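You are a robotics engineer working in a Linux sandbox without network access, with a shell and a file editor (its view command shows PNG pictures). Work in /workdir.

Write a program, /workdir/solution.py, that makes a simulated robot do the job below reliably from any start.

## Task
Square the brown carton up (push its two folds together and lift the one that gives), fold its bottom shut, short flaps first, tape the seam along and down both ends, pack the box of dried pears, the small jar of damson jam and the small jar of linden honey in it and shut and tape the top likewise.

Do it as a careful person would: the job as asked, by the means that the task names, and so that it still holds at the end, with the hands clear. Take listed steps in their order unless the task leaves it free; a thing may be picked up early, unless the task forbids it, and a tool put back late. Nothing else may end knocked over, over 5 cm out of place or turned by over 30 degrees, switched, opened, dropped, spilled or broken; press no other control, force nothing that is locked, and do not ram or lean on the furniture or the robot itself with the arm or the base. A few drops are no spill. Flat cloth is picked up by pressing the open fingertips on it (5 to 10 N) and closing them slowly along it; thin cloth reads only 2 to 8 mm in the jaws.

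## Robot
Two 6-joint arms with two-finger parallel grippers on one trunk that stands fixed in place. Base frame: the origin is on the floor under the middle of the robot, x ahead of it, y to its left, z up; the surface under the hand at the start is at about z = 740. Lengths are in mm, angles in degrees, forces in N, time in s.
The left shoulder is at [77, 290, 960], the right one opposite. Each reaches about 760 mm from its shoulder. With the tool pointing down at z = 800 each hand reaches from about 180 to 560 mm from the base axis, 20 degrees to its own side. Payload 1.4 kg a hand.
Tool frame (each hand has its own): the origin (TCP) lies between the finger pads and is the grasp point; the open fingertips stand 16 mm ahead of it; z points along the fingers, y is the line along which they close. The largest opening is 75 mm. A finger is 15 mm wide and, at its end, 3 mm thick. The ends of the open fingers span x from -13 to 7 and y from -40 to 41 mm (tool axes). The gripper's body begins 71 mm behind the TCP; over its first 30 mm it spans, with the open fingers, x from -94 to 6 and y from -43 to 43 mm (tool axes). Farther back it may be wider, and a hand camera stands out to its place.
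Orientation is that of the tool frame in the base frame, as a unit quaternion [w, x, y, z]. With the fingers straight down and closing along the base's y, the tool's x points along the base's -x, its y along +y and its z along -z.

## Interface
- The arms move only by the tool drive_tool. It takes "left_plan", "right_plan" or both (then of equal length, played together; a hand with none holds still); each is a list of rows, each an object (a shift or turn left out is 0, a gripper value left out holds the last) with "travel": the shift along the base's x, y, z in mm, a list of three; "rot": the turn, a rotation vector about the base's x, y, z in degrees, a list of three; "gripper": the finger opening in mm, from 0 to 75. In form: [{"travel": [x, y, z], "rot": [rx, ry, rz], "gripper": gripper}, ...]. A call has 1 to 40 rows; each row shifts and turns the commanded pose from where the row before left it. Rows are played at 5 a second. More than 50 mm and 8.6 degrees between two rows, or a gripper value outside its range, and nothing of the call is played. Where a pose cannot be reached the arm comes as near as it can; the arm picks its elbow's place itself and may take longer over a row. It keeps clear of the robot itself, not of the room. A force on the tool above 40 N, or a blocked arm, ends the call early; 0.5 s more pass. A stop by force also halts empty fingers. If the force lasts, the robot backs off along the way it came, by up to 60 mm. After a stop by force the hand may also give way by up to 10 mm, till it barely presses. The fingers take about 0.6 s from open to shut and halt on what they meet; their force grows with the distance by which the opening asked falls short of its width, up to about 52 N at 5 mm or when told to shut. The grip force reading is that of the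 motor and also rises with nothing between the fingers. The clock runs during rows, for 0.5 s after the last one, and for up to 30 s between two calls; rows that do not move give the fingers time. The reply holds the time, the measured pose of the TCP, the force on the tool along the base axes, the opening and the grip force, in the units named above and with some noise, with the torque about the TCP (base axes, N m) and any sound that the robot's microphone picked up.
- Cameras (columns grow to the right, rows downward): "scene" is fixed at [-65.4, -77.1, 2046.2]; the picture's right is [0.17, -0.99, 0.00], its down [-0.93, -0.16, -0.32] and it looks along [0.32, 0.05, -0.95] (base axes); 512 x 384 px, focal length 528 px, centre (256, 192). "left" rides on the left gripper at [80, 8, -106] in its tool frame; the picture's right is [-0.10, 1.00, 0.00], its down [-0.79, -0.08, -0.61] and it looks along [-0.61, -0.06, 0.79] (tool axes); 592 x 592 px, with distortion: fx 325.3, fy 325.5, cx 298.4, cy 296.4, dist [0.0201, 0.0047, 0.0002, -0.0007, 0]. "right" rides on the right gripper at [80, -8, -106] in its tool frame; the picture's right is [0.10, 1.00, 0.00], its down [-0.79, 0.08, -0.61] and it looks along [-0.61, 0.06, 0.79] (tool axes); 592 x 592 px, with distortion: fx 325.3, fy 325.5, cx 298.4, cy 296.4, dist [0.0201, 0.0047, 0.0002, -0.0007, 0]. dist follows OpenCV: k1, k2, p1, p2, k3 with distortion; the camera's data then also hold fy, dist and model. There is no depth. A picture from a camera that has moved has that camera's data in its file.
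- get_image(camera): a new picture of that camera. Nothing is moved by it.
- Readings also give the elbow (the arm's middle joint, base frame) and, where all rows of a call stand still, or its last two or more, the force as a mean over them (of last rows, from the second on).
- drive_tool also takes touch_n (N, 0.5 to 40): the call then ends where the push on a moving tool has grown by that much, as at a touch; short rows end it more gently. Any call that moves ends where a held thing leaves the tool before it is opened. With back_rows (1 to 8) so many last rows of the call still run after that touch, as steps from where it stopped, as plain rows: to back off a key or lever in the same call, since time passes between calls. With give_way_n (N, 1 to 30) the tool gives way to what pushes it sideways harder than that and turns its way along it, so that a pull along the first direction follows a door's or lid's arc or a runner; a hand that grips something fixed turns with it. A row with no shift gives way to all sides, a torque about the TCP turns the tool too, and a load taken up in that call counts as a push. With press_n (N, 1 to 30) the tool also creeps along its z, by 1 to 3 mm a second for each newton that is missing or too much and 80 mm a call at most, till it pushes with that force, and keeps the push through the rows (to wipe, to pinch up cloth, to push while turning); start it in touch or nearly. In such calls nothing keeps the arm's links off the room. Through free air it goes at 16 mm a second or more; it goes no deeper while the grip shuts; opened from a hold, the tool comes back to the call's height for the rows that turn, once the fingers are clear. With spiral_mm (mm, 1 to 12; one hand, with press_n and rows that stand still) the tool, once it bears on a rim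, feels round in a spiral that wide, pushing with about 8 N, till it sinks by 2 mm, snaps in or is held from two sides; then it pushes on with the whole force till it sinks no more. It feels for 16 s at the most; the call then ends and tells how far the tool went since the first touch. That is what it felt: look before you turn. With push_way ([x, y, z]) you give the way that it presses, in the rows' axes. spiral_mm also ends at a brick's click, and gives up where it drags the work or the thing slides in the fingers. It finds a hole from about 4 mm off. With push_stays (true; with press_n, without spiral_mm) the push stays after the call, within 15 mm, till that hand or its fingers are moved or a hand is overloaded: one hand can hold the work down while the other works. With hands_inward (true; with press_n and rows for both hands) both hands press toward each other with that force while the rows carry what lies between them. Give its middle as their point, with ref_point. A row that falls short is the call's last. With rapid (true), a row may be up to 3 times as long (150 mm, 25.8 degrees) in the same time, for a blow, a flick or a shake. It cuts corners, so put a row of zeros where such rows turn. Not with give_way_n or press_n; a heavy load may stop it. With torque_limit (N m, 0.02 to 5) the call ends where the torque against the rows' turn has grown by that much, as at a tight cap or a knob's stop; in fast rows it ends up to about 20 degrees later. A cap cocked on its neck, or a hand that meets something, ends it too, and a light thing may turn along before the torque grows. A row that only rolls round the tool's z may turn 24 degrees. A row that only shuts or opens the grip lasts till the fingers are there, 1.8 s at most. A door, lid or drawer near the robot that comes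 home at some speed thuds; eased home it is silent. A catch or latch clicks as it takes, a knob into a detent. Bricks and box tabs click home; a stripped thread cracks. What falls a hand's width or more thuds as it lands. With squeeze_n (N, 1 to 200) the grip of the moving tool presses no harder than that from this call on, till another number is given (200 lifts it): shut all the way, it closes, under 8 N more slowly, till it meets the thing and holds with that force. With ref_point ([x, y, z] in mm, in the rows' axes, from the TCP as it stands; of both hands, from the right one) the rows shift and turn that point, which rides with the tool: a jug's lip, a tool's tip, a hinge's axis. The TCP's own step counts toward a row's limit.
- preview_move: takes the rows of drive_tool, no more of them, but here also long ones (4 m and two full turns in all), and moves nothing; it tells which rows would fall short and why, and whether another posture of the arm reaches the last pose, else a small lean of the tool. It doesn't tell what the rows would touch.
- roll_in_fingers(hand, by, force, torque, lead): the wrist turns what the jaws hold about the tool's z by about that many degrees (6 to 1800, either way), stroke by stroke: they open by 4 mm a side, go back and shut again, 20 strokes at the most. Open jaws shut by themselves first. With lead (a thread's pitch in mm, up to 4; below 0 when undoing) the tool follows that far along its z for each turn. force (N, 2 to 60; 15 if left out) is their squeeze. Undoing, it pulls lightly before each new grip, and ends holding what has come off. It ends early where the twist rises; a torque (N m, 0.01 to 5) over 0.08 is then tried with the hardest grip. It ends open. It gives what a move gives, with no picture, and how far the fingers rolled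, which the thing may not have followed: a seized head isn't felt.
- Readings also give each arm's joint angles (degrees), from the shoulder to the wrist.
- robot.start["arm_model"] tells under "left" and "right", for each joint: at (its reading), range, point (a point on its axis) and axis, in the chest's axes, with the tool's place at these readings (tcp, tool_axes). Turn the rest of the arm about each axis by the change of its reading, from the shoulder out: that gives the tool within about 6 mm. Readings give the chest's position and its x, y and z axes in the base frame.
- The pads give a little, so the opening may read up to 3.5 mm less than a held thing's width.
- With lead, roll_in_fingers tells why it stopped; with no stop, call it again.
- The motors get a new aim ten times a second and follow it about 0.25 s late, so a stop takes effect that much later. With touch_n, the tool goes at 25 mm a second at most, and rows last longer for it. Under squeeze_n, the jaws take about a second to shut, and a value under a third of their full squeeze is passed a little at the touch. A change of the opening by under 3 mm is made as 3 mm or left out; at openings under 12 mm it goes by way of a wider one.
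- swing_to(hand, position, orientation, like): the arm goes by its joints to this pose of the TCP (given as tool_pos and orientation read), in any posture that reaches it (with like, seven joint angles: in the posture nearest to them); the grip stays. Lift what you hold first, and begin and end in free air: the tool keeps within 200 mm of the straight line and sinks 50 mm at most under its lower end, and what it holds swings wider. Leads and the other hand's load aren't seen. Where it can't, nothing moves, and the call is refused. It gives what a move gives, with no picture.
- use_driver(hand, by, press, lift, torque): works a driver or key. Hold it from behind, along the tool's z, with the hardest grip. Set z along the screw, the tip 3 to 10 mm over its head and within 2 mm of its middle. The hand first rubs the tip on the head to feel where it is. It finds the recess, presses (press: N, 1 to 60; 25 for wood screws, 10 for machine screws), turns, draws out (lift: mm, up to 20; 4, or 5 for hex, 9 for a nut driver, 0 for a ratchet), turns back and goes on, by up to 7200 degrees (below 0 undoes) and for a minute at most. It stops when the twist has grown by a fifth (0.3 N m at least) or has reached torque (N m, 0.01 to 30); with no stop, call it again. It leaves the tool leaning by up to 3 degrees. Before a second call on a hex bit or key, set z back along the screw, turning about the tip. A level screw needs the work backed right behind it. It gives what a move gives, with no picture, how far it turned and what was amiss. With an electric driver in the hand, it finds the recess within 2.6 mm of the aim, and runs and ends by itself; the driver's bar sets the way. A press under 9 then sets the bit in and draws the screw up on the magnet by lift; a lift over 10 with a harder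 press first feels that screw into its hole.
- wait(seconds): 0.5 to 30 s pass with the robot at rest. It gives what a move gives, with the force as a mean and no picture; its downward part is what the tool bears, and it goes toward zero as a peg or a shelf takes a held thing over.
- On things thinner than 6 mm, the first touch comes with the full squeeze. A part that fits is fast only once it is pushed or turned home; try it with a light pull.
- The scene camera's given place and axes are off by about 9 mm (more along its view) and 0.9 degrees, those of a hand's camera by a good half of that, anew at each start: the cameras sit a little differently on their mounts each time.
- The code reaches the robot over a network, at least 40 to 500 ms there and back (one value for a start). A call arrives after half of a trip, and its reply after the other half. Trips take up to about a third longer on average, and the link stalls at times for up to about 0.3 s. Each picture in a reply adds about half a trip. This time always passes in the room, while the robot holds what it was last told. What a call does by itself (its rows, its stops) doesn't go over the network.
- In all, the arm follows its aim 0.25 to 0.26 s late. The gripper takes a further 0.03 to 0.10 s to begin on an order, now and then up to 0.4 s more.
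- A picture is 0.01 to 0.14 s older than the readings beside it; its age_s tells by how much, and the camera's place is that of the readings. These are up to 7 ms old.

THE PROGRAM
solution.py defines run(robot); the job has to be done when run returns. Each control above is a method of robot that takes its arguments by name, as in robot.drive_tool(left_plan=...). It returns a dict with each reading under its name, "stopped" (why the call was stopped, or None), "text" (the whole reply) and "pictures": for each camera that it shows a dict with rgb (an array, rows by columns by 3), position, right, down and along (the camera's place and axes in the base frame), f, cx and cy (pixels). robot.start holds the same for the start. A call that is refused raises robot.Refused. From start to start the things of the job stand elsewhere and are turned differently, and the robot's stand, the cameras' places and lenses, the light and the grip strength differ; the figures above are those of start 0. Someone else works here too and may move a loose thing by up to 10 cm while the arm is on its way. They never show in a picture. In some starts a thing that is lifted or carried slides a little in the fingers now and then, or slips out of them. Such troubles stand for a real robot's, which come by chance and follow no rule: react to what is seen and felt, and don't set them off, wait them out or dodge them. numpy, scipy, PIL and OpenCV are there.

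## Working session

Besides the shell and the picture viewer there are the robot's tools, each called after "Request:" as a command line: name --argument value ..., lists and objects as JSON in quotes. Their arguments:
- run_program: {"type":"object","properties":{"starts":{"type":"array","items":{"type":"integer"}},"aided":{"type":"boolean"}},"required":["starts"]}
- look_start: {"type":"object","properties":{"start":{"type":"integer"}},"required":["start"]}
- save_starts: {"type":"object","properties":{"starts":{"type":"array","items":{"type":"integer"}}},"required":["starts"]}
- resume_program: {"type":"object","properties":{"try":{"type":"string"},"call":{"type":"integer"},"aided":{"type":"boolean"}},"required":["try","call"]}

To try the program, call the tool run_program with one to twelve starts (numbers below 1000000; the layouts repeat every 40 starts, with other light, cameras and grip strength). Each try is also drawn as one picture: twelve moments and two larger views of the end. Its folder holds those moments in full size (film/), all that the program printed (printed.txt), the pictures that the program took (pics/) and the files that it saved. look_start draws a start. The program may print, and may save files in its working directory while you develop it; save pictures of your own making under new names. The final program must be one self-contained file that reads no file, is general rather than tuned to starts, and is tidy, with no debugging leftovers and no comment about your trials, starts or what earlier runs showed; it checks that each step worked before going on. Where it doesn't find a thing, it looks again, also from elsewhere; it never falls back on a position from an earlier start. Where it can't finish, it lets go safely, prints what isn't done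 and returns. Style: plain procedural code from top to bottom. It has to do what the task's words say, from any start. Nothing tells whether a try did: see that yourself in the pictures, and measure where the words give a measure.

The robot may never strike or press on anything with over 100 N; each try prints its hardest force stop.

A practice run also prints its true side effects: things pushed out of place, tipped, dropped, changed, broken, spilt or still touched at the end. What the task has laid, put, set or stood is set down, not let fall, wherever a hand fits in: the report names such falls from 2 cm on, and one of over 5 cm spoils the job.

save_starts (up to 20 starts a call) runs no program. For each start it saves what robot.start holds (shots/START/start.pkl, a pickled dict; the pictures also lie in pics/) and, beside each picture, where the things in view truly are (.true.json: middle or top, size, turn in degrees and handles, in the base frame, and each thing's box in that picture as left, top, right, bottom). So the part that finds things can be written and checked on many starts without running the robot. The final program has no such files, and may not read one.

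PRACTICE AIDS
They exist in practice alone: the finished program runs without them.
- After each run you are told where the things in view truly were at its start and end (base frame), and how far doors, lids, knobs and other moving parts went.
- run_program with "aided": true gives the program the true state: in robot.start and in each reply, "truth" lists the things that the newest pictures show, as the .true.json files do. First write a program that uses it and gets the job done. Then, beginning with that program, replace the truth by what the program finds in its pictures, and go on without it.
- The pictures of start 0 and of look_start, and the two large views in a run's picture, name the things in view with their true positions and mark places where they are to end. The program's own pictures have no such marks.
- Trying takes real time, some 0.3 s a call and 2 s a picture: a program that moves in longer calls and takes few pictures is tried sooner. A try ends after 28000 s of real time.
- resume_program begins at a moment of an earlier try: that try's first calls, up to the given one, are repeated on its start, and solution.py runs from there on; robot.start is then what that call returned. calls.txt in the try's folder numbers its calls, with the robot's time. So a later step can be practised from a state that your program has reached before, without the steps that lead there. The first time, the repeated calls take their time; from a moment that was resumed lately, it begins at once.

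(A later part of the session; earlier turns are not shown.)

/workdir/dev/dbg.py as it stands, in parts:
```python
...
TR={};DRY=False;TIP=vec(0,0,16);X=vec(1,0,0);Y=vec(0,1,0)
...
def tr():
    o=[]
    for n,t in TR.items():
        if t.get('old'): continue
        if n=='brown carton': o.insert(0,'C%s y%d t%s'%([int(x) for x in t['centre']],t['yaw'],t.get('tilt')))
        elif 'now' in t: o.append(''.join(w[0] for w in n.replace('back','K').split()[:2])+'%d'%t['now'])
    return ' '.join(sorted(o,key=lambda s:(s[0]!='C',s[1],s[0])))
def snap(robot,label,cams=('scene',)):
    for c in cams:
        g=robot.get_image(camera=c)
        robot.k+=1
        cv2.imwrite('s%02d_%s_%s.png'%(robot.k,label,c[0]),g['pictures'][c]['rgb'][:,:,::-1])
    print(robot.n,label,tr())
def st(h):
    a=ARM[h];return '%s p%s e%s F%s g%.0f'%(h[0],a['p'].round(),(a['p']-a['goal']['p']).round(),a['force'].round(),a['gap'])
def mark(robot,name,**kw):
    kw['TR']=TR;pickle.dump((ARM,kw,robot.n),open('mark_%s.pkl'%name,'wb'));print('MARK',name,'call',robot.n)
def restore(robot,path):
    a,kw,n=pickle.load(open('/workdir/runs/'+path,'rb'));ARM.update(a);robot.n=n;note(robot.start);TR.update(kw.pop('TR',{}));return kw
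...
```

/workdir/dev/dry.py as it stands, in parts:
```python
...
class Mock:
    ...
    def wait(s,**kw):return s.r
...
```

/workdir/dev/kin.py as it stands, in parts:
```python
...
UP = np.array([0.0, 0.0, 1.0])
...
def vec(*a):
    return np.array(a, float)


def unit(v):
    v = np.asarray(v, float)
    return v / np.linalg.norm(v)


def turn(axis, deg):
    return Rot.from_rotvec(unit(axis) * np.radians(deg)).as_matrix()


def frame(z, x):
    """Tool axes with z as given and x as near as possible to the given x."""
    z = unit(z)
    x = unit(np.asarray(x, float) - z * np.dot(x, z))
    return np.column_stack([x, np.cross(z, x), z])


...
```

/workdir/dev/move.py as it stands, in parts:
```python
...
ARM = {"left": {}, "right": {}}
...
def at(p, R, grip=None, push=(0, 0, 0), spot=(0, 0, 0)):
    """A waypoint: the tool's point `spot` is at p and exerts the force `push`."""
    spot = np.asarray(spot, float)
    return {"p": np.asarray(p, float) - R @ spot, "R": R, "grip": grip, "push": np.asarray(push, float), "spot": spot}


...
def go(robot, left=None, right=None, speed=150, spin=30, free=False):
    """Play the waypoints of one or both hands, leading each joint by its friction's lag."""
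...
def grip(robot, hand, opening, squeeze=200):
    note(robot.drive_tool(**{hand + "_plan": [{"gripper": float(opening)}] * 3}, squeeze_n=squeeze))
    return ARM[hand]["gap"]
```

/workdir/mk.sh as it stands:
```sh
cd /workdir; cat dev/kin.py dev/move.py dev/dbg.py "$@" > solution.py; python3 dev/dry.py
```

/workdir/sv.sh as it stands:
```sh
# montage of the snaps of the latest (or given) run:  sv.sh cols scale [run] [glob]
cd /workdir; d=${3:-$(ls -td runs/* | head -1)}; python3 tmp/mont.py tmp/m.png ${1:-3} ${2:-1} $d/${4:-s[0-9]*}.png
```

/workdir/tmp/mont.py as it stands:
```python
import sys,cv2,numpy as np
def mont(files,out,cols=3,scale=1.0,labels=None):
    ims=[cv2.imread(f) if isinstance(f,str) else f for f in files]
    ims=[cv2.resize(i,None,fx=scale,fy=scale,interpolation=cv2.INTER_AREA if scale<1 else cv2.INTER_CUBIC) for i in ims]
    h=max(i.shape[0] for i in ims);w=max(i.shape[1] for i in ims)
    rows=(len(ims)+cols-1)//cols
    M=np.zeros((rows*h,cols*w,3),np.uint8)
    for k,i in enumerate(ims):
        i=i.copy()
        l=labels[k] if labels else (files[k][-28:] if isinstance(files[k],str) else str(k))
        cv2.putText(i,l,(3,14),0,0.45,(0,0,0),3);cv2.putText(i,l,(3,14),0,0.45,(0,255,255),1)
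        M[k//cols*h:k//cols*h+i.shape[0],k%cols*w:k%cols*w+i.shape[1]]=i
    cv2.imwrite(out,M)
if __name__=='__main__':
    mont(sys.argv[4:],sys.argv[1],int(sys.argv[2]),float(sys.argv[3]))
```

Request:
resume_program --try "006_start1" --call 20 --aided true

```text
start 1: the program ran to its end; ended at 113 s after 46 calls; force stops 0; side effects: parcel is still touched; parcel left is still touched; parcel back is still touched; picture: runs/011_start1/film.png
truly, at the start (base frame, mm): brown carton middle [446.0, -31.0, 742.0], turned -75.0 degrees; box of dried pears middle [648.0, 197.0, 770.0], turned -98.0 degrees; brown carton inside top [403.0, -43.0, 813.0], turned -75.0 degrees; small jar of damson jam middle [620.0, 29.0, 776.0], turned 70.0 degrees; small jar of linden honey middle [533.0, 219.0, 776.0], turned -125.0 degrees; brown carton front bottom flap middle [363.0, -54.0, 742.0], turned to 0.0 degrees (shut 90.0, open 0.0); brown carton left bottom flap middle [359.0, -24.0, 748.0], turned to 0.0 degrees (shut 90.0, open 0.0); brown carton back bottom flap middle [399.0, -189.0, 751.0], turned to 0.0 degrees (shut 90.0, open 0.0); brown carton left wall middle [438.0, -2.0, 748.0], turned to 2.0 degrees (shut 90.0, open 0.0); brown carton right bottom flap middle [411.0, -217.0, 744.0], turned to -0.0 degrees (shut 90.0, open 0.0); brown carton back wall middle [482.0, -167.0, 751.0], turned to 178.0 degrees (shut 90.0, open 0.0); brown carton right wall middle [490.0, -196.0, 744.0], turned to 2.0 degrees (shut 90.0, open 0.0); brown carton left top flap middle [518.0, 19.0, 748.0], turned to 0.0 degrees (shut 90.0, open 0.0); brown carton front top flap middle [529.0, -9.0, 742.0], turned to 0.0 degrees (shut 90.0, open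 0.0); brown carton back top flap middle [566.0, -144.0, 751.0], turned to 0.0 degrees (shut 90.0, open 0.0); brown carton right top flap middle [570.0, -174.0, 744.0], turned to -0.0 degrees (shut 90.0, open 0.0)
truly, at the end (base frame, mm): brown carton middle [413.0, -26.0, 742.0], turned -88.0 degrees; box of dried pears middle [648.0, 197.0, 770.0], turned -98.0 degrees; brown carton inside top [369.0, -27.0, 813.0], turned -88.0 degrees; small jar of damson jam middle [620.0, 29.0, 776.0], turned 70.0 degrees; small jar of linden honey middle [543.0, 214.0, 776.0], turned -122.0 degrees; brown carton right wall middle [418.0, -195.0, 750.0], turned to 6.9 degrees (shut 90.0, open 0.0); brown carton left wall middle [412.0, 5.0, 754.0], turned to 6.9 degrees (shut 90.0, open 0.0); brown carton back wall middle [417.0, -164.0, 763.0], turned to 173.0 degrees (shut 90.0, open 0.0); brown carton right top flap middle [500.0, -193.0, 750.0], turned to 0.0 degrees (shut 90.0, open 0.0); brown carton left top flap middle [495.0, 8.0, 754.0], turned to 0.0 degrees (shut 90.0, open 0.0); brown carton right bottom flap middle [336.0, -197.0, 750.0], turned to 0.0 degrees (shut 90.0, open 0.0); brown carton left bottom flap middle [330.0, 3.0, 754.0], turned to 0.0 degrees (shut 90.0, open 0.0); brown carton back top flap middle [503.0, -162.0, 763.0], turned to 0.0 degrees (shut 90.0, open 0.0); brown carton back bottom flap middle [331.0, -167.0, 763.0], turned to 0.0 degrees (shut 90.0, open 0.0); brown carton front bottom flap middle [327.0, -28.0, 742.0], turned to 0.0 degrees (shut 90.0, open 0.0); red tape gun middle [541.0, -528.0, 769.0], turned 32.0 degrees
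truly, parts that move: brown carton front bottom flap turns from 90 (shut) to 0 (open) degrees: 0 at the start, 0 to 0 on the way, 0 at the end; brown carton left bottom flap turns from 90 (shut) to 0 (open) degrees: 0 at the start, 0 to 0 on the way, 0 at the end; brown carton back bottom flap turns from 90 (shut) to 0 (open) degrees: 0 at the start, 0 to 0 on the way, 0 at the end; brown carton left wall turns from 90 (shut) to 0 (open) degrees: 2 at the start, 2 to 6.9 on the way, 6.9 at the end; brown carton right bottom flap turns from 90 (shut) to 0 (open) degrees: -0 at the start, -0 to -0 on the way, 0 at the end; brown carton back wall turns from 90 (shut) to 0 (open) degrees: 178 at the start, 173 to 178 on the way, 173 at the end; brown carton right wall turns from 90 (shut) to 0 (open) degrees: 2 at the start, 2 to 6.9 on the way, 6.9 at the end; brown carton left top flap turns from 90 (shut) to 0 (open) degrees: 0 at the start, 0 to 0 on the way, 0 at the end
C[421, 37, 742] y-90 t0 Kb0 fb0 lb0 rb0 Kt0 ft0 lt0 rt0 Kw178 lw2 rw2
MARK flat call 24
===== 45 55 4
l p[420. 153. 755.] e[-0.  2.  1.] F[1. 8. 5.] g0 r p[ 422. -207.  756.] e[ 0. 11.  0.] F[ 3. -4. -2.] g0 C[421, 44, 742] y-90 t  Kw178 lw2 rw2
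r p[ 419. -202.  774.] e[-2. 16.  4.] F[ 4. -2. -2.] g0 C[421, 25, 742] y-91 t0   Kw178 lw2 rw2
r p[ 412. -182.  785.] e[-9. 36. 15.] F[ 2. -3. -2.] g0 C[418, 6, 742] y-89 t0 K  Kw178 lw2 rw2
r p[ 406. -156.  802.] e[-15.  61.  30.] F[ 2. -2. -2.] g0 C[418, 6, 742] y-89 t0 K  Kw178 lw2 rw2
33 push C[418, 6, 742] y-89 t0 Kb0 fb0 lb0 rb0 Kt0 ft0 lt0 Kw178 lw2 rw2
===== 45 55 1
l p[413. 124. 754.] e[-3.  5.  1.] F[-3. 10.  8.] g0 r p[ 422. -237.  756.] e[-1. 13.  3.] F[ 3. -5. -2.] g0 C[418, 15, 742] y-90 t  Kw178 lw2 rw2
r p[ 417. -232.  770.] e[-6. 17.  3.] F[ 2. -2. -2.] g0 C[418, 10, 742] y-89 t0   Kw178 lw2 rw2
r p[ 412. -211.  782.] e[-10.  38.  14.] F[ 3. -2. -1.] g0 C[413, -21, 744] y-87 t2  Kw178 lw2 rw2
r p[ 406. -185.  800.] e[-16.  64.  31.] F[ 2. -2. -2.] g0 C[413, -26, 742] y-87 t0  Kw178 lw2 rw2
44 push C[413, -26, 742] y-87 t0 Kb0 fb0 lb0 rb0 Kt0 ft0 lt0 Kw178 lw2 rw2
===== -10 -10 0
l p[411.  72. 757.] e[ 3.  1. -0.] F[-4. 10.  2.] g0 r p[ 432. -266.  759.] e[6. 2. 2.] F[-3. -7. -1.] g0 C[415, -27, 742] y-88   Kw178 lw2 rw2
r p[ 431. -266.  769.] e[ 4.  1. -3.] F[ 0. -5. -2.] g0 C[414, -27, 745] y-88 t2  Kw178 lw2 rw2
r p[ 431. -263.  770.] e[ 5.  4. -2.] F[  0. -15.  -2.] g0 C[414, -27, 745] y-88 t2  Kw178 lw2 rw2
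r p[ 433. -260.  772.] e[ 6.  7. -3.] F[  3. -23.  -1.] g0 C[415, -27, 745] y-88 t2  Kw178 lw2 rw2
55 push C[415, -27, 746] y-88 t2 Kb0 fb0 lb0 rb0 Kt0 ft0 lt0 rt0 Kw178 lw2 rw2
===== 45 -10 0
l p[416.  84. 755.] e[ 5. -3.  2.] F[-4.  8.  4.] g0 r p[ 429. -264.  760.] e[6. 2. 2.] F[-4. -8.  0.] g0 C[414, -25, 742] y-88   Kw178 lw2 rw2
r p[ 427. -264.  770.] e[ 4.  1. -3.] F[-1. -6. -2.] g0 C[413, -25, 744] y-88 t2  Kw178 lw2 rw2
r p[ 427. -262.  771.] e[ 4.  4. -1.] F[ -1. -13.  -2.] g0 C[413, -25, 745] y-88 t2  Kw178 lw2 rw2
r p[ 427. -258.  772.] e[ 4.  7. -3.] F[  0. -22.  -1.] g0 C[413, -26, 742] y-88 t0  Kw173 lw6 rw6
66 push C[413, -26, 742] y-88 t0 Kb0 fb0 lb0 rb0 Kt0 lt0 rt0 Kw173 lw6 rw6
MARK a call 66
```

```bash
cd /workdir
cat > dev/x2.py <<'E'
def main(robot):
    k=restore(robot,'011_start1/mark_a.pkl');A=k['A'];a=k['a'];b=np.cross(UP,a);B=A+200*a
    L=frame(a-UP,-b);R=lambda t:frame(a*np.tan(np.radians(10+t/4))-UP,-b)
    C=lambda t,r=142:B+r*(a*np.cos(np.radians(t))+UP*np.sin(np.radians(t)))
    def to(F,t):
        go(robot,left=at(A-3*a+2*UP,L,spot=TIP,push=-UP+F*a),right=at(C(t),R(t),spot=TIP,push=F*unit(A-C(t))),speed=40);print(t,st('right'),tr()[:24],tr()[-14:])
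    for F,t in [(8,12),(4,25),(4,40),(3,55),(3,70),(3,80),(3,90)]: to(F,t)
    snap(robot,'sq',('left','right','scene'))
    mark(robot,'a',A=A,a=a)
    for d in (10,25,50,80):
        go(robot,right=at(C(90)+d*a,R(90),spot=TIP),speed=40);print(tr())
    robot.wait(seconds=10)
    snap(robot,'free',('left','right','scene'))
E
./mk.sh dev/x2.py
```

```text
line 224 line 233 line 232 line 142 Trouble('the right hand cannot reach [ 419. -144.  894.] (joints [ 31.  54.  50.  91. 116.  33.])')
dry left [ 15.  49. 102.   4.  34.  22.] [ 19.  50. 103.  10.  46.  26.] t=9
dry right [13. 40. 59. 41. 78. 11.] [ 29.  50.  91.  81. 113.  30.] t=9
```

Request:
resume_program --try "011_start1" --call 66 --aided true

```text
start 1: the program ran to its end; ended at 124 s after 5 calls; force stops 0; side effects: parcel back is still touched; parcel left is still touched; picture: runs/012_start1/film.png
truly, at the start (base frame, mm): brown carton middle [446.0, -31.0, 742.0], turned -75.0 degrees; box of dried pears middle [648.0, 197.0, 770.0], turned -98.0 degrees; brown carton inside top [403.0, -43.0, 813.0], turned -75.0 degrees; small jar of damson jam middle [620.0, 29.0, 776.0], turned 70.0 degrees; small jar of linden honey middle [533.0, 219.0, 776.0], turned -125.0 degrees; brown carton front bottom flap middle [363.0, -54.0, 742.0], turned to 0.0 degrees (shut 90.0, open 0.0); brown carton left bottom flap middle [359.0, -24.0, 748.0], turned to 0.0 degrees (shut 90.0, open 0.0); brown carton back bottom flap middle [399.0, -189.0, 751.0], turned to 0.0 degrees (shut 90.0, open 0.0); brown carton left wall middle [438.0, -2.0, 748.0], turned to 2.0 degrees (shut 90.0, open 0.0); brown carton right bottom flap middle [411.0, -217.0, 744.0], turned to -0.0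 degrees (shut 90.0, open 0.0); brown carton back wall middle [482.0, -167.0, 751.0], turned to 178.0 degrees (shut 90.0, open 0.0); brown carton right wall middle [490.0, -196.0, 744.0], turned to 2.0 degrees (shut 90.0, open 0.0); brown carton left top flap middle [518.0, 19.0, 748.0], turned to 0.0 degrees (shut 90.0, open 0.0); brown carton front top flap middle [529.0, -9.0, 742.0], turned to 0.0 degrees (shut 90.0, open 0.0); brown carton back top flap middle [566.0, -144.0, 751.0], turned to 0.0 degrees (shut 90.0, open 0.0); brown carton right top flap middle [570.0, -174.0, 744.0], turned to -0.0 degrees (shut 90.0, open 0.0)
truly, at the end (base frame, mm): brown carton middle [411.0, -24.0, 750.0], turned -90.0 degrees; box of dried pears middle [648.0, 197.0, 770.0], turned -98.0 degrees; small jar of damson jam middle [620.0, 29.0, 776.0], turned 70.0 degrees; brown carton left wall middle [411.0, 46.0, 807.0], turned to 58.7 degrees (shut 90.0, open 0.0); brown carton right wall middle [411.0, -157.0, 821.0], turned to 58.7 degrees (shut 90.0, open 0.0); brown carton back wall middle [411.0, -87.0, 878.0], turned to 121.3 degrees (shut 90.0, open 0.0); brown carton left top flap middle [493.0, 46.0, 807.0], turned to 0.0 degrees (shut 90.0, open 0.0); brown carton right top flap middle [494.0, -157.0, 821.0], turned to 0.0 degrees (shut 90.0, open 0.0); brown carton right bottom flap middle [329.0, -157.0, 821.0], turned to 0.0 degrees (shut 90.0, open 0.0); brown carton back top flap middle [498.0, -87.0, 878.0], turned to 0.0 degrees (shut 90.0, open 0.0); brown carton back bottom flap middle [325.0, -87.0, 878.0], turned to 0.0 degrees (shut 90.0, open 0.0); brown carton front top flap middle [497.0, -24.0, 750.0], turned to 0.0 degrees (shut 90.0, open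 0.0); brown carton front bottom flap middle [325.0, -24.0, 750.0], turned to 0.0 degrees (shut 90.0, open 0.0); red tape gun middle [541.0, -528.0, 769.0], turned 32.0 degrees; carton leaflet middle [840.0, -185.0, 873.0], turned -86.0 degrees
truly, parts that move: brown carton front bottom flap turns from 90 (shut) to 0 (open) degrees: 0 at the start, 0 to 0 on the way, 0 at the end; brown carton left bottom flap turns from 90 (shut) to 0 (open) degrees: 0 at the start, 0 to 0 on the way, 0 at the end; brown carton back bottom flap turns from 90 (shut) to 0 (open) degrees: 0 at the start, 0 to 0 on the way, 0 at the end; brown carton left wall turns from 90 (shut) to 0 (open) degrees: 2 at the start, 2 to 58.7 on the way, 58.7 at the end; brown carton right bottom flap turns from 90 (shut) to 0 (open) degrees: -0 at the start, -0 to -0 on the way, 0 at the end; brown carton back wall turns from 90 (shut) to 0 (open) degrees: 178 at the start, 121.3 to 178 on the way, 121.3 at the end; brown carton right wall turns from 90 (shut) to 0 (open) degrees: 2 at the start, 2 to 58.7 on the way, 58.7 at the end; brown carton left top flap turns from 90 (shut) to 0 (open) degrees: 0 at the start, 0 to 0 on the way, 0 at the end
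12 r p[ 426. -261.  780.] e[ 3.  1. -5.] F[ 1. -9. -1.] g0 C[413, -26, 742] y-89 t0  Kw170 lw9 rw9
25 r p[ 425. -257.  813.] e[ 2. -6. -2.] F[ 1. -7. -1.] g0 C[413, -25, 752] y-89 t6  Kw171 lw9 rw9
40 r p[ 424. -247.  849.] e[  2. -17.   3.] F[-0. -8.  0.] g0 C[413, -23, 763] y-89 t1  Kw171 lw8 rw8
55 r p[ 423. -232.  885.] e[  2. -30.  14.] F[ -4. -11.   3.] g0 C[412, -20, 774] y-89 t1  Kw171 lw8 rw8
70 r p[ 420. -207.  911.] e[ -0. -39.  23.] F[ -4. -11.   2.] g0 C[412, -21, 768] y-90 t1 w148 lw31 rw31
line 224 line 233 line 232 line 142 Trouble('the right hand cannot reach [ 419. -144.  894.] (joints [ 31.  54.  50.  91. 116.  33.])')
```

```bash
cd /workdir; ./sv.sh 3 0.7
```

```text
[ WARN:0@0.008] global loadsave.cpp:275 findDecoder imread_('runs/012_start1/s[0-9]*.png'): can't open/read file: check file path/integrity
Traceback (most recent call last):
  File "/workdir/tmp/mont.py", line 15, in <module>
    mont(sys.argv[4:],sys.argv[1],int(sys.argv[2]),float(sys.argv[3]))
    ~~~~^^^^^^^^^^^^^^^^^^^^^^^^^^^^^^^^^^^^^^^^^^^^^^^^^^^^^^^^^^^^^^
  File "/workdir/tmp/mont.py", line 4, in mont
    ims=[cv2.resize(i,None,fx=scale,fy=scale,interpolation=cv2.INTER_AREA if scale<1 else cv2.INTER_CUBIC) for i in ims]
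         ~~~~~~~~~~^^^^^^^^^^^^^^^^^^^^^^^^^^^^^^^^^^^^^^^^^^^^^^^^^^^^^^^^^^^^^^^^^^^^^^^^^^^^^^^^^^^^^^^
cv2.error: OpenCV(4.12.0) /io/opencv/modules/imgproc/src/resize.cpp:4208: error: (-215:Assertion failed) !ssize.empty() in function 'resize'
```

View /workdir/tmp/m.png

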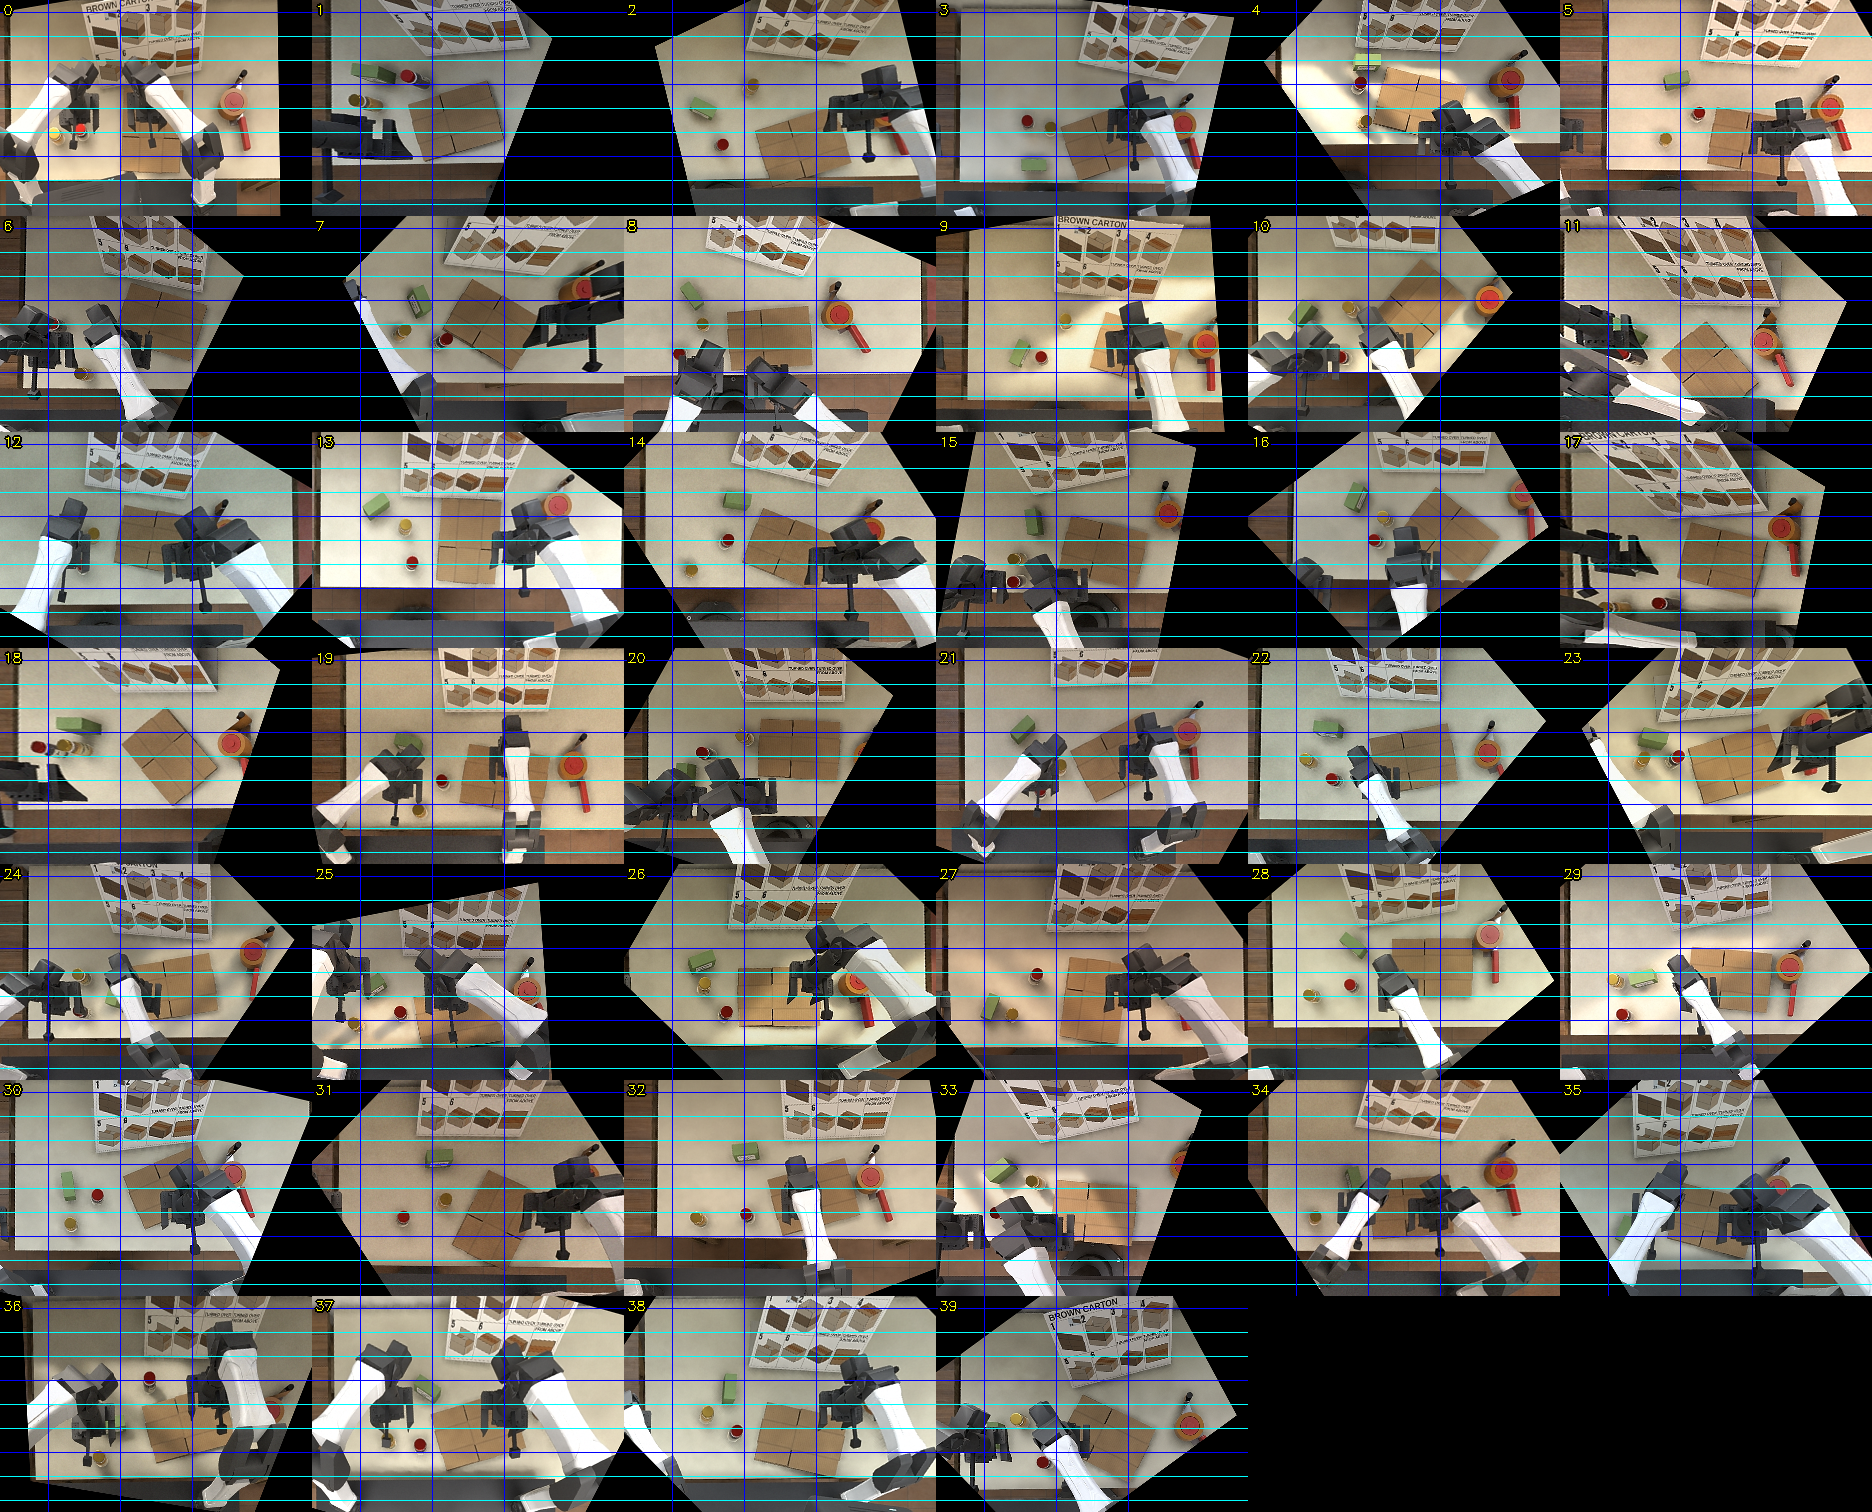

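```bash
cd /workdir; sed -i 's/^cd \/workdir; d=/cd \/workdir; rm -f tmp\/m.png; d=/' sv.sh; sed -i 's/np.radians(10+t\/4)/np.radians(10)/; s/\[(8,12),(4,25),(4,40),(3,55),(3,70),(3,80),(3,90)\]/[(16,12),(10,20),(6,30),(4,42),(3,55),(2.5,70),(2,80),(2,90),(2,100)]/; s/C(90)+d/C(100)+d/' dev/x2.py; ./mk.sh dev/x2.py
```

```text
dry left [ 14.  49. 102.   4.  34.  22.] [ 19.  50. 103.  10.  47.  26.] t=19
dry right [13. 37. 55. 41. 78. 11.] [ 31.  50.  91.  79. 101.  29.] t=19
```

Request:
resume_program --try "011_start1" --call 66 --aided true

```text
start 1: the program ran to its end; ended at 151 s after 20 calls; force stops 0; side effects: parcel back is still touched; parcel left is still touched; picture: runs/013_start1/film.png
truly, at the start (base frame, mm): brown carton middle [446.0, -31.0, 742.0], turned -75.0 degrees; box of dried pears middle [648.0, 197.0, 770.0], turned -98.0 degrees; brown carton inside top [403.0, -43.0, 813.0], turned -75.0 degrees; small jar of damson jam middle [620.0, 29.0, 776.0], turned 70.0 degrees; small jar of linden honey middle [533.0, 219.0, 776.0], turned -125.0 degrees; brown carton front bottom flap middle [363.0, -54.0, 742.0], turned to 0.0 degrees (shut 90.0, open 0.0); brown carton left bottom flap middle [359.0, -24.0, 748.0], turned to 0.0 degrees (shut 90.0, open 0.0); brown carton back bottom flap middle [399.0, -189.0, 751.0], turned to 0.0 degrees (shut 90.0, open 0.0); brown carton left wall middle [438.0, -2.0, 748.0], turned to 2.0 degrees (shut 90.0, open 0.0); brown carton right bottom flap middle [411.0, -217.0, 744.0], turned to -0.0 degrees (shut 90.0, open 0.0); brown carton back wall middle [482.0, -167.0, 751.0], turned to 178.0 degrees (shut 90.0, open 0.0); brown carton right wall middle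 [490.0, -196.0, 744.0], turned to 2.0 degrees (shut 90.0, open 0.0); brown carton left top flap middle [518.0, 19.0, 748.0], turned to 0.0 degrees (shut 90.0, open 0.0); brown carton front top flap middle [529.0, -9.0, 742.0], turned to 0.0 degrees (shut 90.0, open 0.0); brown carton back top flap middle [566.0, -144.0, 751.0], turned to 0.0 degrees (shut 90.0, open 0.0); brown carton right top flap middle [570.0, -174.0, 744.0], turned to -0.0 degrees (shut 90.0, open 0.0)
truly, at the end (base frame, mm): brown carton middle [416.0, -29.0, 742.0], turned -90.0 degrees; box of dried pears middle [648.0, 197.0, 770.0], turned -98.0 degrees; small jar of damson jam middle [620.0, 29.0, 776.0], turned 70.0 degrees; small jar of linden honey middle [543.0, 214.0, 776.0], turned -122.0 degrees; brown carton left wall middle [415.0, 47.0, 811.0], turned to 68.4 degrees (shut 90.0, open 0.0); brown carton right wall middle [417.0, -157.0, 808.0], turned to 68.4 degrees (shut 90.0, open 0.0); brown carton back wall middle [416.0, -81.0, 876.0], turned to 111.6 degrees (shut 90.0, open 0.0); brown carton left top flap middle [498.0, 48.0, 811.0], turned to 0.0 degrees (shut 90.0, open 0.0); brown carton left bottom flap middle [333.0, 46.0, 811.0], turned to 0.0 degrees (shut 90.0, open 0.0); brown carton right top flap middle [499.0, -156.0, 808.0], turned to 0.0 degrees (shut 90.0, open 0.0); brown carton right bottom flap middle [335.0, -157.0, 808.0], turned to 0.0 degrees (shut 90.0, open 0.0); brown carton back top flap middle [503.0, -80.0, 876.0], turned to 0.0 degrees (shut 90.0, open 0.0); brown carton back bottom flap middle [330.0, -82.0, 876.0], turned to 0.0 degrees (shut 90.0, open 0.0); brown carton front top flap middle [502.0, -28.0, 742.0], turned to 0.0 degrees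 (shut 90.0, open 0.0); brown carton front bottom flap middle [330.0, -29.0, 742.0], turned to 0.2 degrees (shut 90.0, open 0.0); red tape gun middle [541.0, -528.0, 769.0], turned 32.0 degrees
truly, parts that move: brown carton front bottom flap turns from 90 (shut) to 0 (open) degrees: 0 at the start, 0 to 0.2 on the way, 0.2 at the end; brown carton left bottom flap turns from 90 (shut) to 0 (open) degrees: 0 at the start, 0 to 0 on the way, 0 at the end; brown carton back bottom flap turns from 90 (shut) to 0 (open) degrees: 0 at the start, 0 to 0 on the way, 0 at the end; brown carton left wall turns from 90 (shut) to 0 (open) degrees: 2 at the start, 2 to 103.4 on the way, 68.4 at the end; brown carton right bottom flap turns from 90 (shut) to 0 (open) degrees: -0 at the start, -0 to -0 on the way, 0 at the end; brown carton back wall turns from 90 (shut) to 0 (open) degrees: 178 at the start, 76.6 to 178 on the way, 111.6 at the end; brown carton right wall turns from 90 (shut) to 0 (open) degrees: 2 at the start, 2 to 103.4 on the way, 68.4 at the end; brown carton left top flap turns from 90 (shut) to 0 (open) degrees: 0 at the start, 0 to 0 on the way, 0 at the end
12 r p[ 427. -259.  780.] e[ 3.  4. -5.] F[  1. -16.  -1.] g0 C[413, -26, 742] y-88 t0 w169 lw10 rw10
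20 r p[ 426. -257.  801.] e[ 3.  0. -3.] F[ -1. -11.  -1.] g0 C[413, -26, 745] y-89 t2 w165 lw14 rw14
30 r p[ 425. -254.  826.] e[ 2. -7. -1.] F[-1. -9. -0.] g0 C[413, -25, 752] y-89 t6 w165 lw14 rw14
42 r p[ 424. -246.  852.] e[  2. -17.   1.] F[ 0. -8.  0.] g0 C[413, -24, 760] y-89 t1 w165 lw14 rw14
55 r p[ 421. -235.  877.] e[ -0. -30.   5.] F[ -1. -12.   1.] g0 C[412, -21, 768] y-89 t1 w165 lw14 rw14
70 r p[ 423. -174.  891.] e[ 3. -2.  2.] F[-5. -4.  0.] g0 C[415, -25, 744] y-89 t0 w110 lw69 rw69
80 r p[ 424. -149.  897.] e[ 5. -0.  1.] F[-5. -5. -0.] g0 C[416, -25, 743] y-89 t1 Kw98 lw81 rw81
90 r p[ 422. -122.  900.] e[4. 2. 2.] F[-4. -6. -1.] g0 C[416, -25, 743] y-89 t1 Kw87 lw92 rw92
100 r p[422. -98. 897.] e[4. 2. 2.] F[-5. -5.  0.] g0 C[415, -25, 743] y-89 t1 76 lw103 rw103
78 sq C[415, -25, 743] y-89 t1 Kb0 fb0 lb0 rb0 Kt0 ft0 lt0 rt0 Kw76 lw103 rw103
MARK a call 78
C[414, -25, 743] y-90 t1 Kb0 fb0 lb0 rb0 Kt0 ft0 lt0 rt0 Kw79 lw100 rw100
C[415, -25, 743] y-90 t1 Kb0 fb0 lb0 rb0 Kt0 ft0 lt0 rt0 Kw86 lw93 rw93
C[416, -25, 743] y-89 t1 Kb0 fb0 lb0 rb0 Kt0 ft0 lt0 rt0 Kw96 lw84 rw84
C[416, -27, 742] y-89 t0 Kb0 fb0 lb0 rb0 Kt0 ft0 lt0 rt0 Kw111 lw68 rw68
86 free C[416, -29, 742] y-90 t0 Kb0 fb0 lb0 rb0 Kt0 ft0 lt0 rt0 Kw111 lw68 rw68
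```

```bash
cd /workdir; ./sv.sh 3 0.7
```

```text
(no output)
```

View /workdir/tmp/m.png

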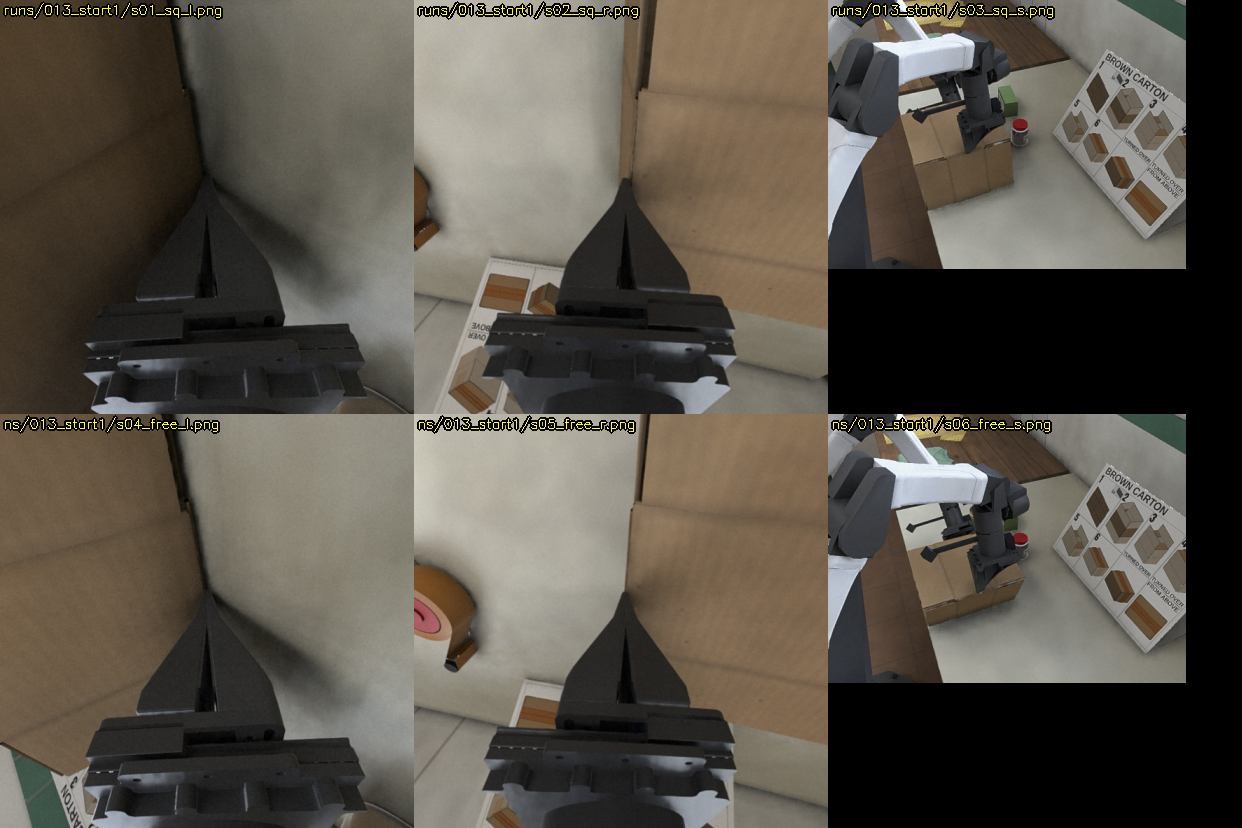

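```bash
cd /workdir
cat > dev/x2.py <<'E'
def main(robot):
    k=restore(robot,'013_start1/mark_a.pkl');A=k['A'];a=k['a'];b=np.cross(UP,a);B=A+200*a
    L=frame(a-0.65*UP,-b);R=lambda t:frame(a*np.tan(np.radians(10))-UP+0.15*b,-b)
    C=lambda t,r=142:B+r*(a*np.cos(np.radians(t))+UP*np.sin(np.radians(t)))
    def to(F,t,r=142):
        go(robot,left=at(A-3*a+2*UP,L,spot=TIP,push=-UP+F*a),right=at(C(t,r),R(t),spot=TIP,push=F*unit(A-C(t))),speed=40);print(t,st('right'),tr()[:24],tr()[-14:])
    for F,t in [(2,110),(2,120),(2,130)]: to(F,t)
    robot.wait(seconds=5)
    snap(robot,'sq',('left','right','scene'))
    for t in (110,90,75,60,45,30,15):
        to(0,t,143)
        if TR['left wall']['now']>t+15: break
    robot.wait(seconds=10)
    snap(robot,'free',('left','right','scene'))
    mark(robot,'a',A=A,a=a)
E
./mk.sh dev/x2.py
```

```text
dry left [ 10.  51. 105.   1.  34.  21.] [ 13.  54. 107.   8.  42.  22.] t=10
dry right [24. 31. 57. 60. 99. 20.] [ 40.  52.  83.  75. 104.  37.] t=10
```

Request:
resume_program --try "013_start1" --call 78 --aided true

```text
start 1: the program ran to its end; ended at 167 s after 15 calls; force stops 0; side effects: parcel left is still touched; picture: runs/014_start1/film.png
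truly, at the start (base frame, mm): brown carton middle [446.0, -31.0, 742.0], turned -75.0 degrees; box of dried pears middle [648.0, 197.0, 770.0], turned -98.0 degrees; brown carton inside top [403.0, -43.0, 813.0], turned -75.0 degrees; small jar of damson jam middle [620.0, 29.0, 776.0], turned 70.0 degrees; small jar of linden honey middle [533.0, 219.0, 776.0], turned -125.0 degrees; brown carton front bottom flap middle [363.0, -54.0, 742.0], turned to 0.0 degrees (shut 90.0, open 0.0); brown carton left bottom flap middle [359.0, -24.0, 748.0], turned to 0.0 degrees (shut 90.0, open 0.0); brown carton back bottom flap middle [399.0, -189.0, 751.0], turned to 0.0 degrees (shut 90.0, open 0.0); brown carton left wall middle [438.0, -2.0, 748.0], turned to 2.0 degrees (shut 90.0, open 0.0); brown carton right bottom flap middle [411.0, -217.0, 744.0], turned to -0.0 degrees (shut 90.0, open 0.0); brown carton back wall middle [482.0, -167.0, 751.0], turned to 178.0 degrees (shut 90.0, open 0.0); brown carton right wall middle [490.0, -196.0, 744.0], turned to 2.0 degrees (shut 90.0, open 0.0); brown carton left top flap middle [518.0, 19.0, 748.0], turned to 0.0 degrees (shut 90.0, open 0.0); brown carton front top flap middle [529.0, -9.0, 742.0], turned to 0.0 degrees (shut 90.0, open 0.0); brown carton back top flap middle [566.0, -144.0, 751.0], turned to 0.0 degrees (shut 90.0, open 0.0); brown carton right top flap middle [570.0, -174.0, 744.0], turned to -0.0 degrees (shut 90.0, open 0.0)
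truly, at the end (base frame, mm): brown carton middle [411.0, -23.0, 743.0], turned -91.0 degrees; box of dried pears middle [648.0, 197.0, 770.0], turned -98.0 degrees; small jar of damson jam middle [620.0, 29.0, 776.0], turned 70.0 degrees; small jar of linden honey middle [543.0, 214.0, 776.0], turned -122.0 degrees; brown carton left wall middle [413.0, 76.0, 815.0], turned to 88.3 degrees (shut 90.0, open 0.0); brown carton right wall middle [410.0, -128.0, 814.0], turned to 88.3 degrees (shut 90.0, open 0.0); brown carton left top flap middle [495.0, 74.0, 815.0], turned to 1.2 degrees (shut 90.0, open 0.0); brown carton left bottom flap middle [331.0, 77.0, 815.0], turned to 0.0 degrees (shut 90.0, open 0.0); brown carton right top flap middle [492.0, -129.0, 813.0], turned to 0.0 degrees (shut 90.0, open 0.0); brown carton right bottom flap middle [327.0, -126.0, 813.0], turned to 0.0 degrees (shut 90.0, open 0.0); brown carton front top flap middle [498.0, -25.0, 743.0], turned to 0.0 degrees (shut 90.0, open 0.0); brown carton front bottom flap middle [325.0, -22.0, 743.0], turned to 0.9 degrees (shut 90.0, open 0.0); brown carton back wall middle [411.0, -28.0, 886.0], turned to 91.7 degrees (shut 90.0, open 0.0); brown carton back top flap middle [498.0, -30.0, 886.0], turned to -0.4 degrees (shut 90.0, open 0.0); brown carton back bottom flap middle [325.0, -27.0, 886.0], turned to 0.0 degrees (shut 90.0, open 0.0); red tape gun middle [541.0, -528.0, 769.0], turned 32.0 degrees
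truly, parts that move: brown carton front bottom flap turns from 90 (shut) to 0 (open) degrees: 0 at the start, 0 to 0.9 on the way, 0.9 at the end; brown carton left bottom flap turns from 90 (shut) to 0 (open) degrees: 0 at the start, 0 to 0 on the way, 0 at the end; brown carton back bottom flap turns from 90 (shut) to 0 (open) degrees: 0 at the start, 0 to 0 on the way, 0 at the end; brown carton left wall turns from 90 (shut) to 0 (open) degrees: 2 at the start, 2 to 133 on the way, 88.3 at the end; brown carton right bottom flap turns from 90 (shut) to 0 (open) degrees: -0 at the start, -0 to -0 on the way, 0 at the end; brown carton back wall turns from 90 (shut) to 0 (open) degrees: 178 at the start, 47 to 178 on the way, 91.7 at the end; brown carton right wall turns from 90 (shut) to 0 (open) degrees: 2 at the start, 2 to 133 on the way, 88.3 at the end; brown carton left top flap turns from 90 (shut) to 0 (open) degrees: 0 at the start, 0 to 3.2 on the way, 1.2 at the end
110 r p[415. -73. 885.] e[ 0.  3. -4.] F[6. 2. 2.] g0 C[414, -24, 744] y-90 t1 65 lw114 rw114
120 r p[413. -56. 878.] e[-1. -3. -0.] F[-5. -6. -0.] g0 C[412, -24, 744] y-91 t1 57 lw122 rw122
130 r p[410. -45. 868.] e[ -3. -12.   4.] F[-6. -8.  1.] g0 C[410, -30, 748] y-92 t3 47 lw132 rw132
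85 sq C[410, -30, 748] y-92 t3 Kb0 fb0 lb0 rb0 Kt0 ft0 rt0 Kw47 lw133 rw133
110 r p[419. -74. 888.] e[ 5.  1. -2.] F[4. 4. 2.] g0 C[411, -23, 743] y-91 t1 65 lw114 rw114
90 r p[ 418. -121.  897.] e[ 2.  3. -1.] F[ 3.  3. -0.] g0 C[411, -23, 743] y-91 t1 Kw86 lw94 rw94
75 r p[ 421. -158.  893.] e[ 4.  4. -0.] F[5. 3. 0.] g0 C[411, -23, 743] y-91 t0 Kw91 lw88 rw88
60 r p[ 422. -194.  878.] e[ 4.  2. -1.] F[4. 3. 1.] g0 C[411, -23, 743] y-91 t0 Kw91 lw88 rw88
93 free C[411, -23, 743] y-91 t0 Kb0 fb0 lb0 rb0 Kt0 ft0 lt1 rt0 Kw91 lw88 rw88
MARK a call 93
```

```bash
cd /workdir
cat > dev/x2.py <<'E'
def main(robot):
    k=restore(robot,'014_start1/mark_a.pkl');A=k['A'];a=k['a'];b=np.cross(UP,a);B=A+200*a
    L=ARM['left']['goal']['R'];D=frame((0.2,0,-1),-X);D2=frame((0.75,0.3,-0.7),(0,-1,0))
    go(robot,left=[at(A-40*a+10*UP,L,spot=TIP),at(A-40*a+180*UP,L,spot=TIP),at((430,55,910),D,spot=TIP)],right=[at((420,-200,940),D),at((310,-70,910),D2,spot=TIP)],free=True)
    go(robot,left=at((430,55,888),D,spot=TIP,push=-2*UP));print(tr())
    F=lambda t:vec(361,-70,884)+turn(Y,-t)@vec(-50,0,8)
    for t in [0,30,60,90,60,30,0]:
        go(robot,right=at(F(t),D2,spot=TIP),speed=40);print(t,st('right'),tr())
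        if t==90: snap(robot,'flap',('right','scene'))
    go(robot,right=at((330,-250,950),D,50),left=at((430,55,960),D))
    g=turn(UP,32);u,v,w=g.T;c=vec(541,-528,769)
    G=frame(u*np.tan(np.radians(25))-w,-u);P=c-55*u-18*v
    go(robot,right=[at(P+100*UP,G,50,spot=TIP),at(P+30*UP-15*u,G,spot=TIP)],free=True);print(st('right'))
    snap(robot,'pre',('right',))
    go(robot,right=at(P-22*UP,G,spot=TIP),speed=40);print(st('right'))
    grip(robot,'right',0);print(st('right'))
    snap(robot,'grip',('right',))
    Rg=ARM['right']['R'].T@g;roller=ARM['right']['R'].T@(c+141.5*u-50.5*v-ARM['right']['p'])
    go(robot,right=at(P+100*UP,G,spot=TIP),speed=60);print(st('right'),robot.last['right_wrist_torque'],TR['red tape gun'])
    snap(robot,'lift',('right',))
    mark(robot,'a',Rg=Rg,roller=roller)
    U=lambda t:turn(Y,t)@turn(X,90)@Rg.T
    go(robot,right=at((540,-300,800),U(45),spot=roller),speed=100,spin=20,free=True);print(st('right'),robot.last['right_wrist_torque'],TR['red tape gun'])
    snap(robot,'up',('right','scene'))
    mark(robot,'b',Rg=Rg,roller=roller)
    def rp(): return ARM['right']['p']+ARM['right']['R']@roller
    for z in (770,760,750,740,725):
        go(robot,right=at((540,-300,z),U(45),spot=roller),speed=40);print(z,rp(),st('right'))
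    for x in (520,490,450):
        go(robot,right=at((x,-300,z),U(45),spot=roller),speed=40);print(x,rp(),st('right'))
    snap(robot,'roll',('scene',))
    go(robot,right=at((x,-300,800),U(45),spot=roller),speed=40);print(x,rp(),st('right'))
    snap(robot,'off',('right','scene'))
E
./mk.sh dev/x2.py
```

```text
dry left [ 5. 24. 53.  6. 32. 11.] [ 33.  51. 107.  77.  96.  33.] t=51
dry right [-38.  -9.  40. -22.  15. -68.] [ 63.  64. 148.  84. 121.  27.] t=51
```

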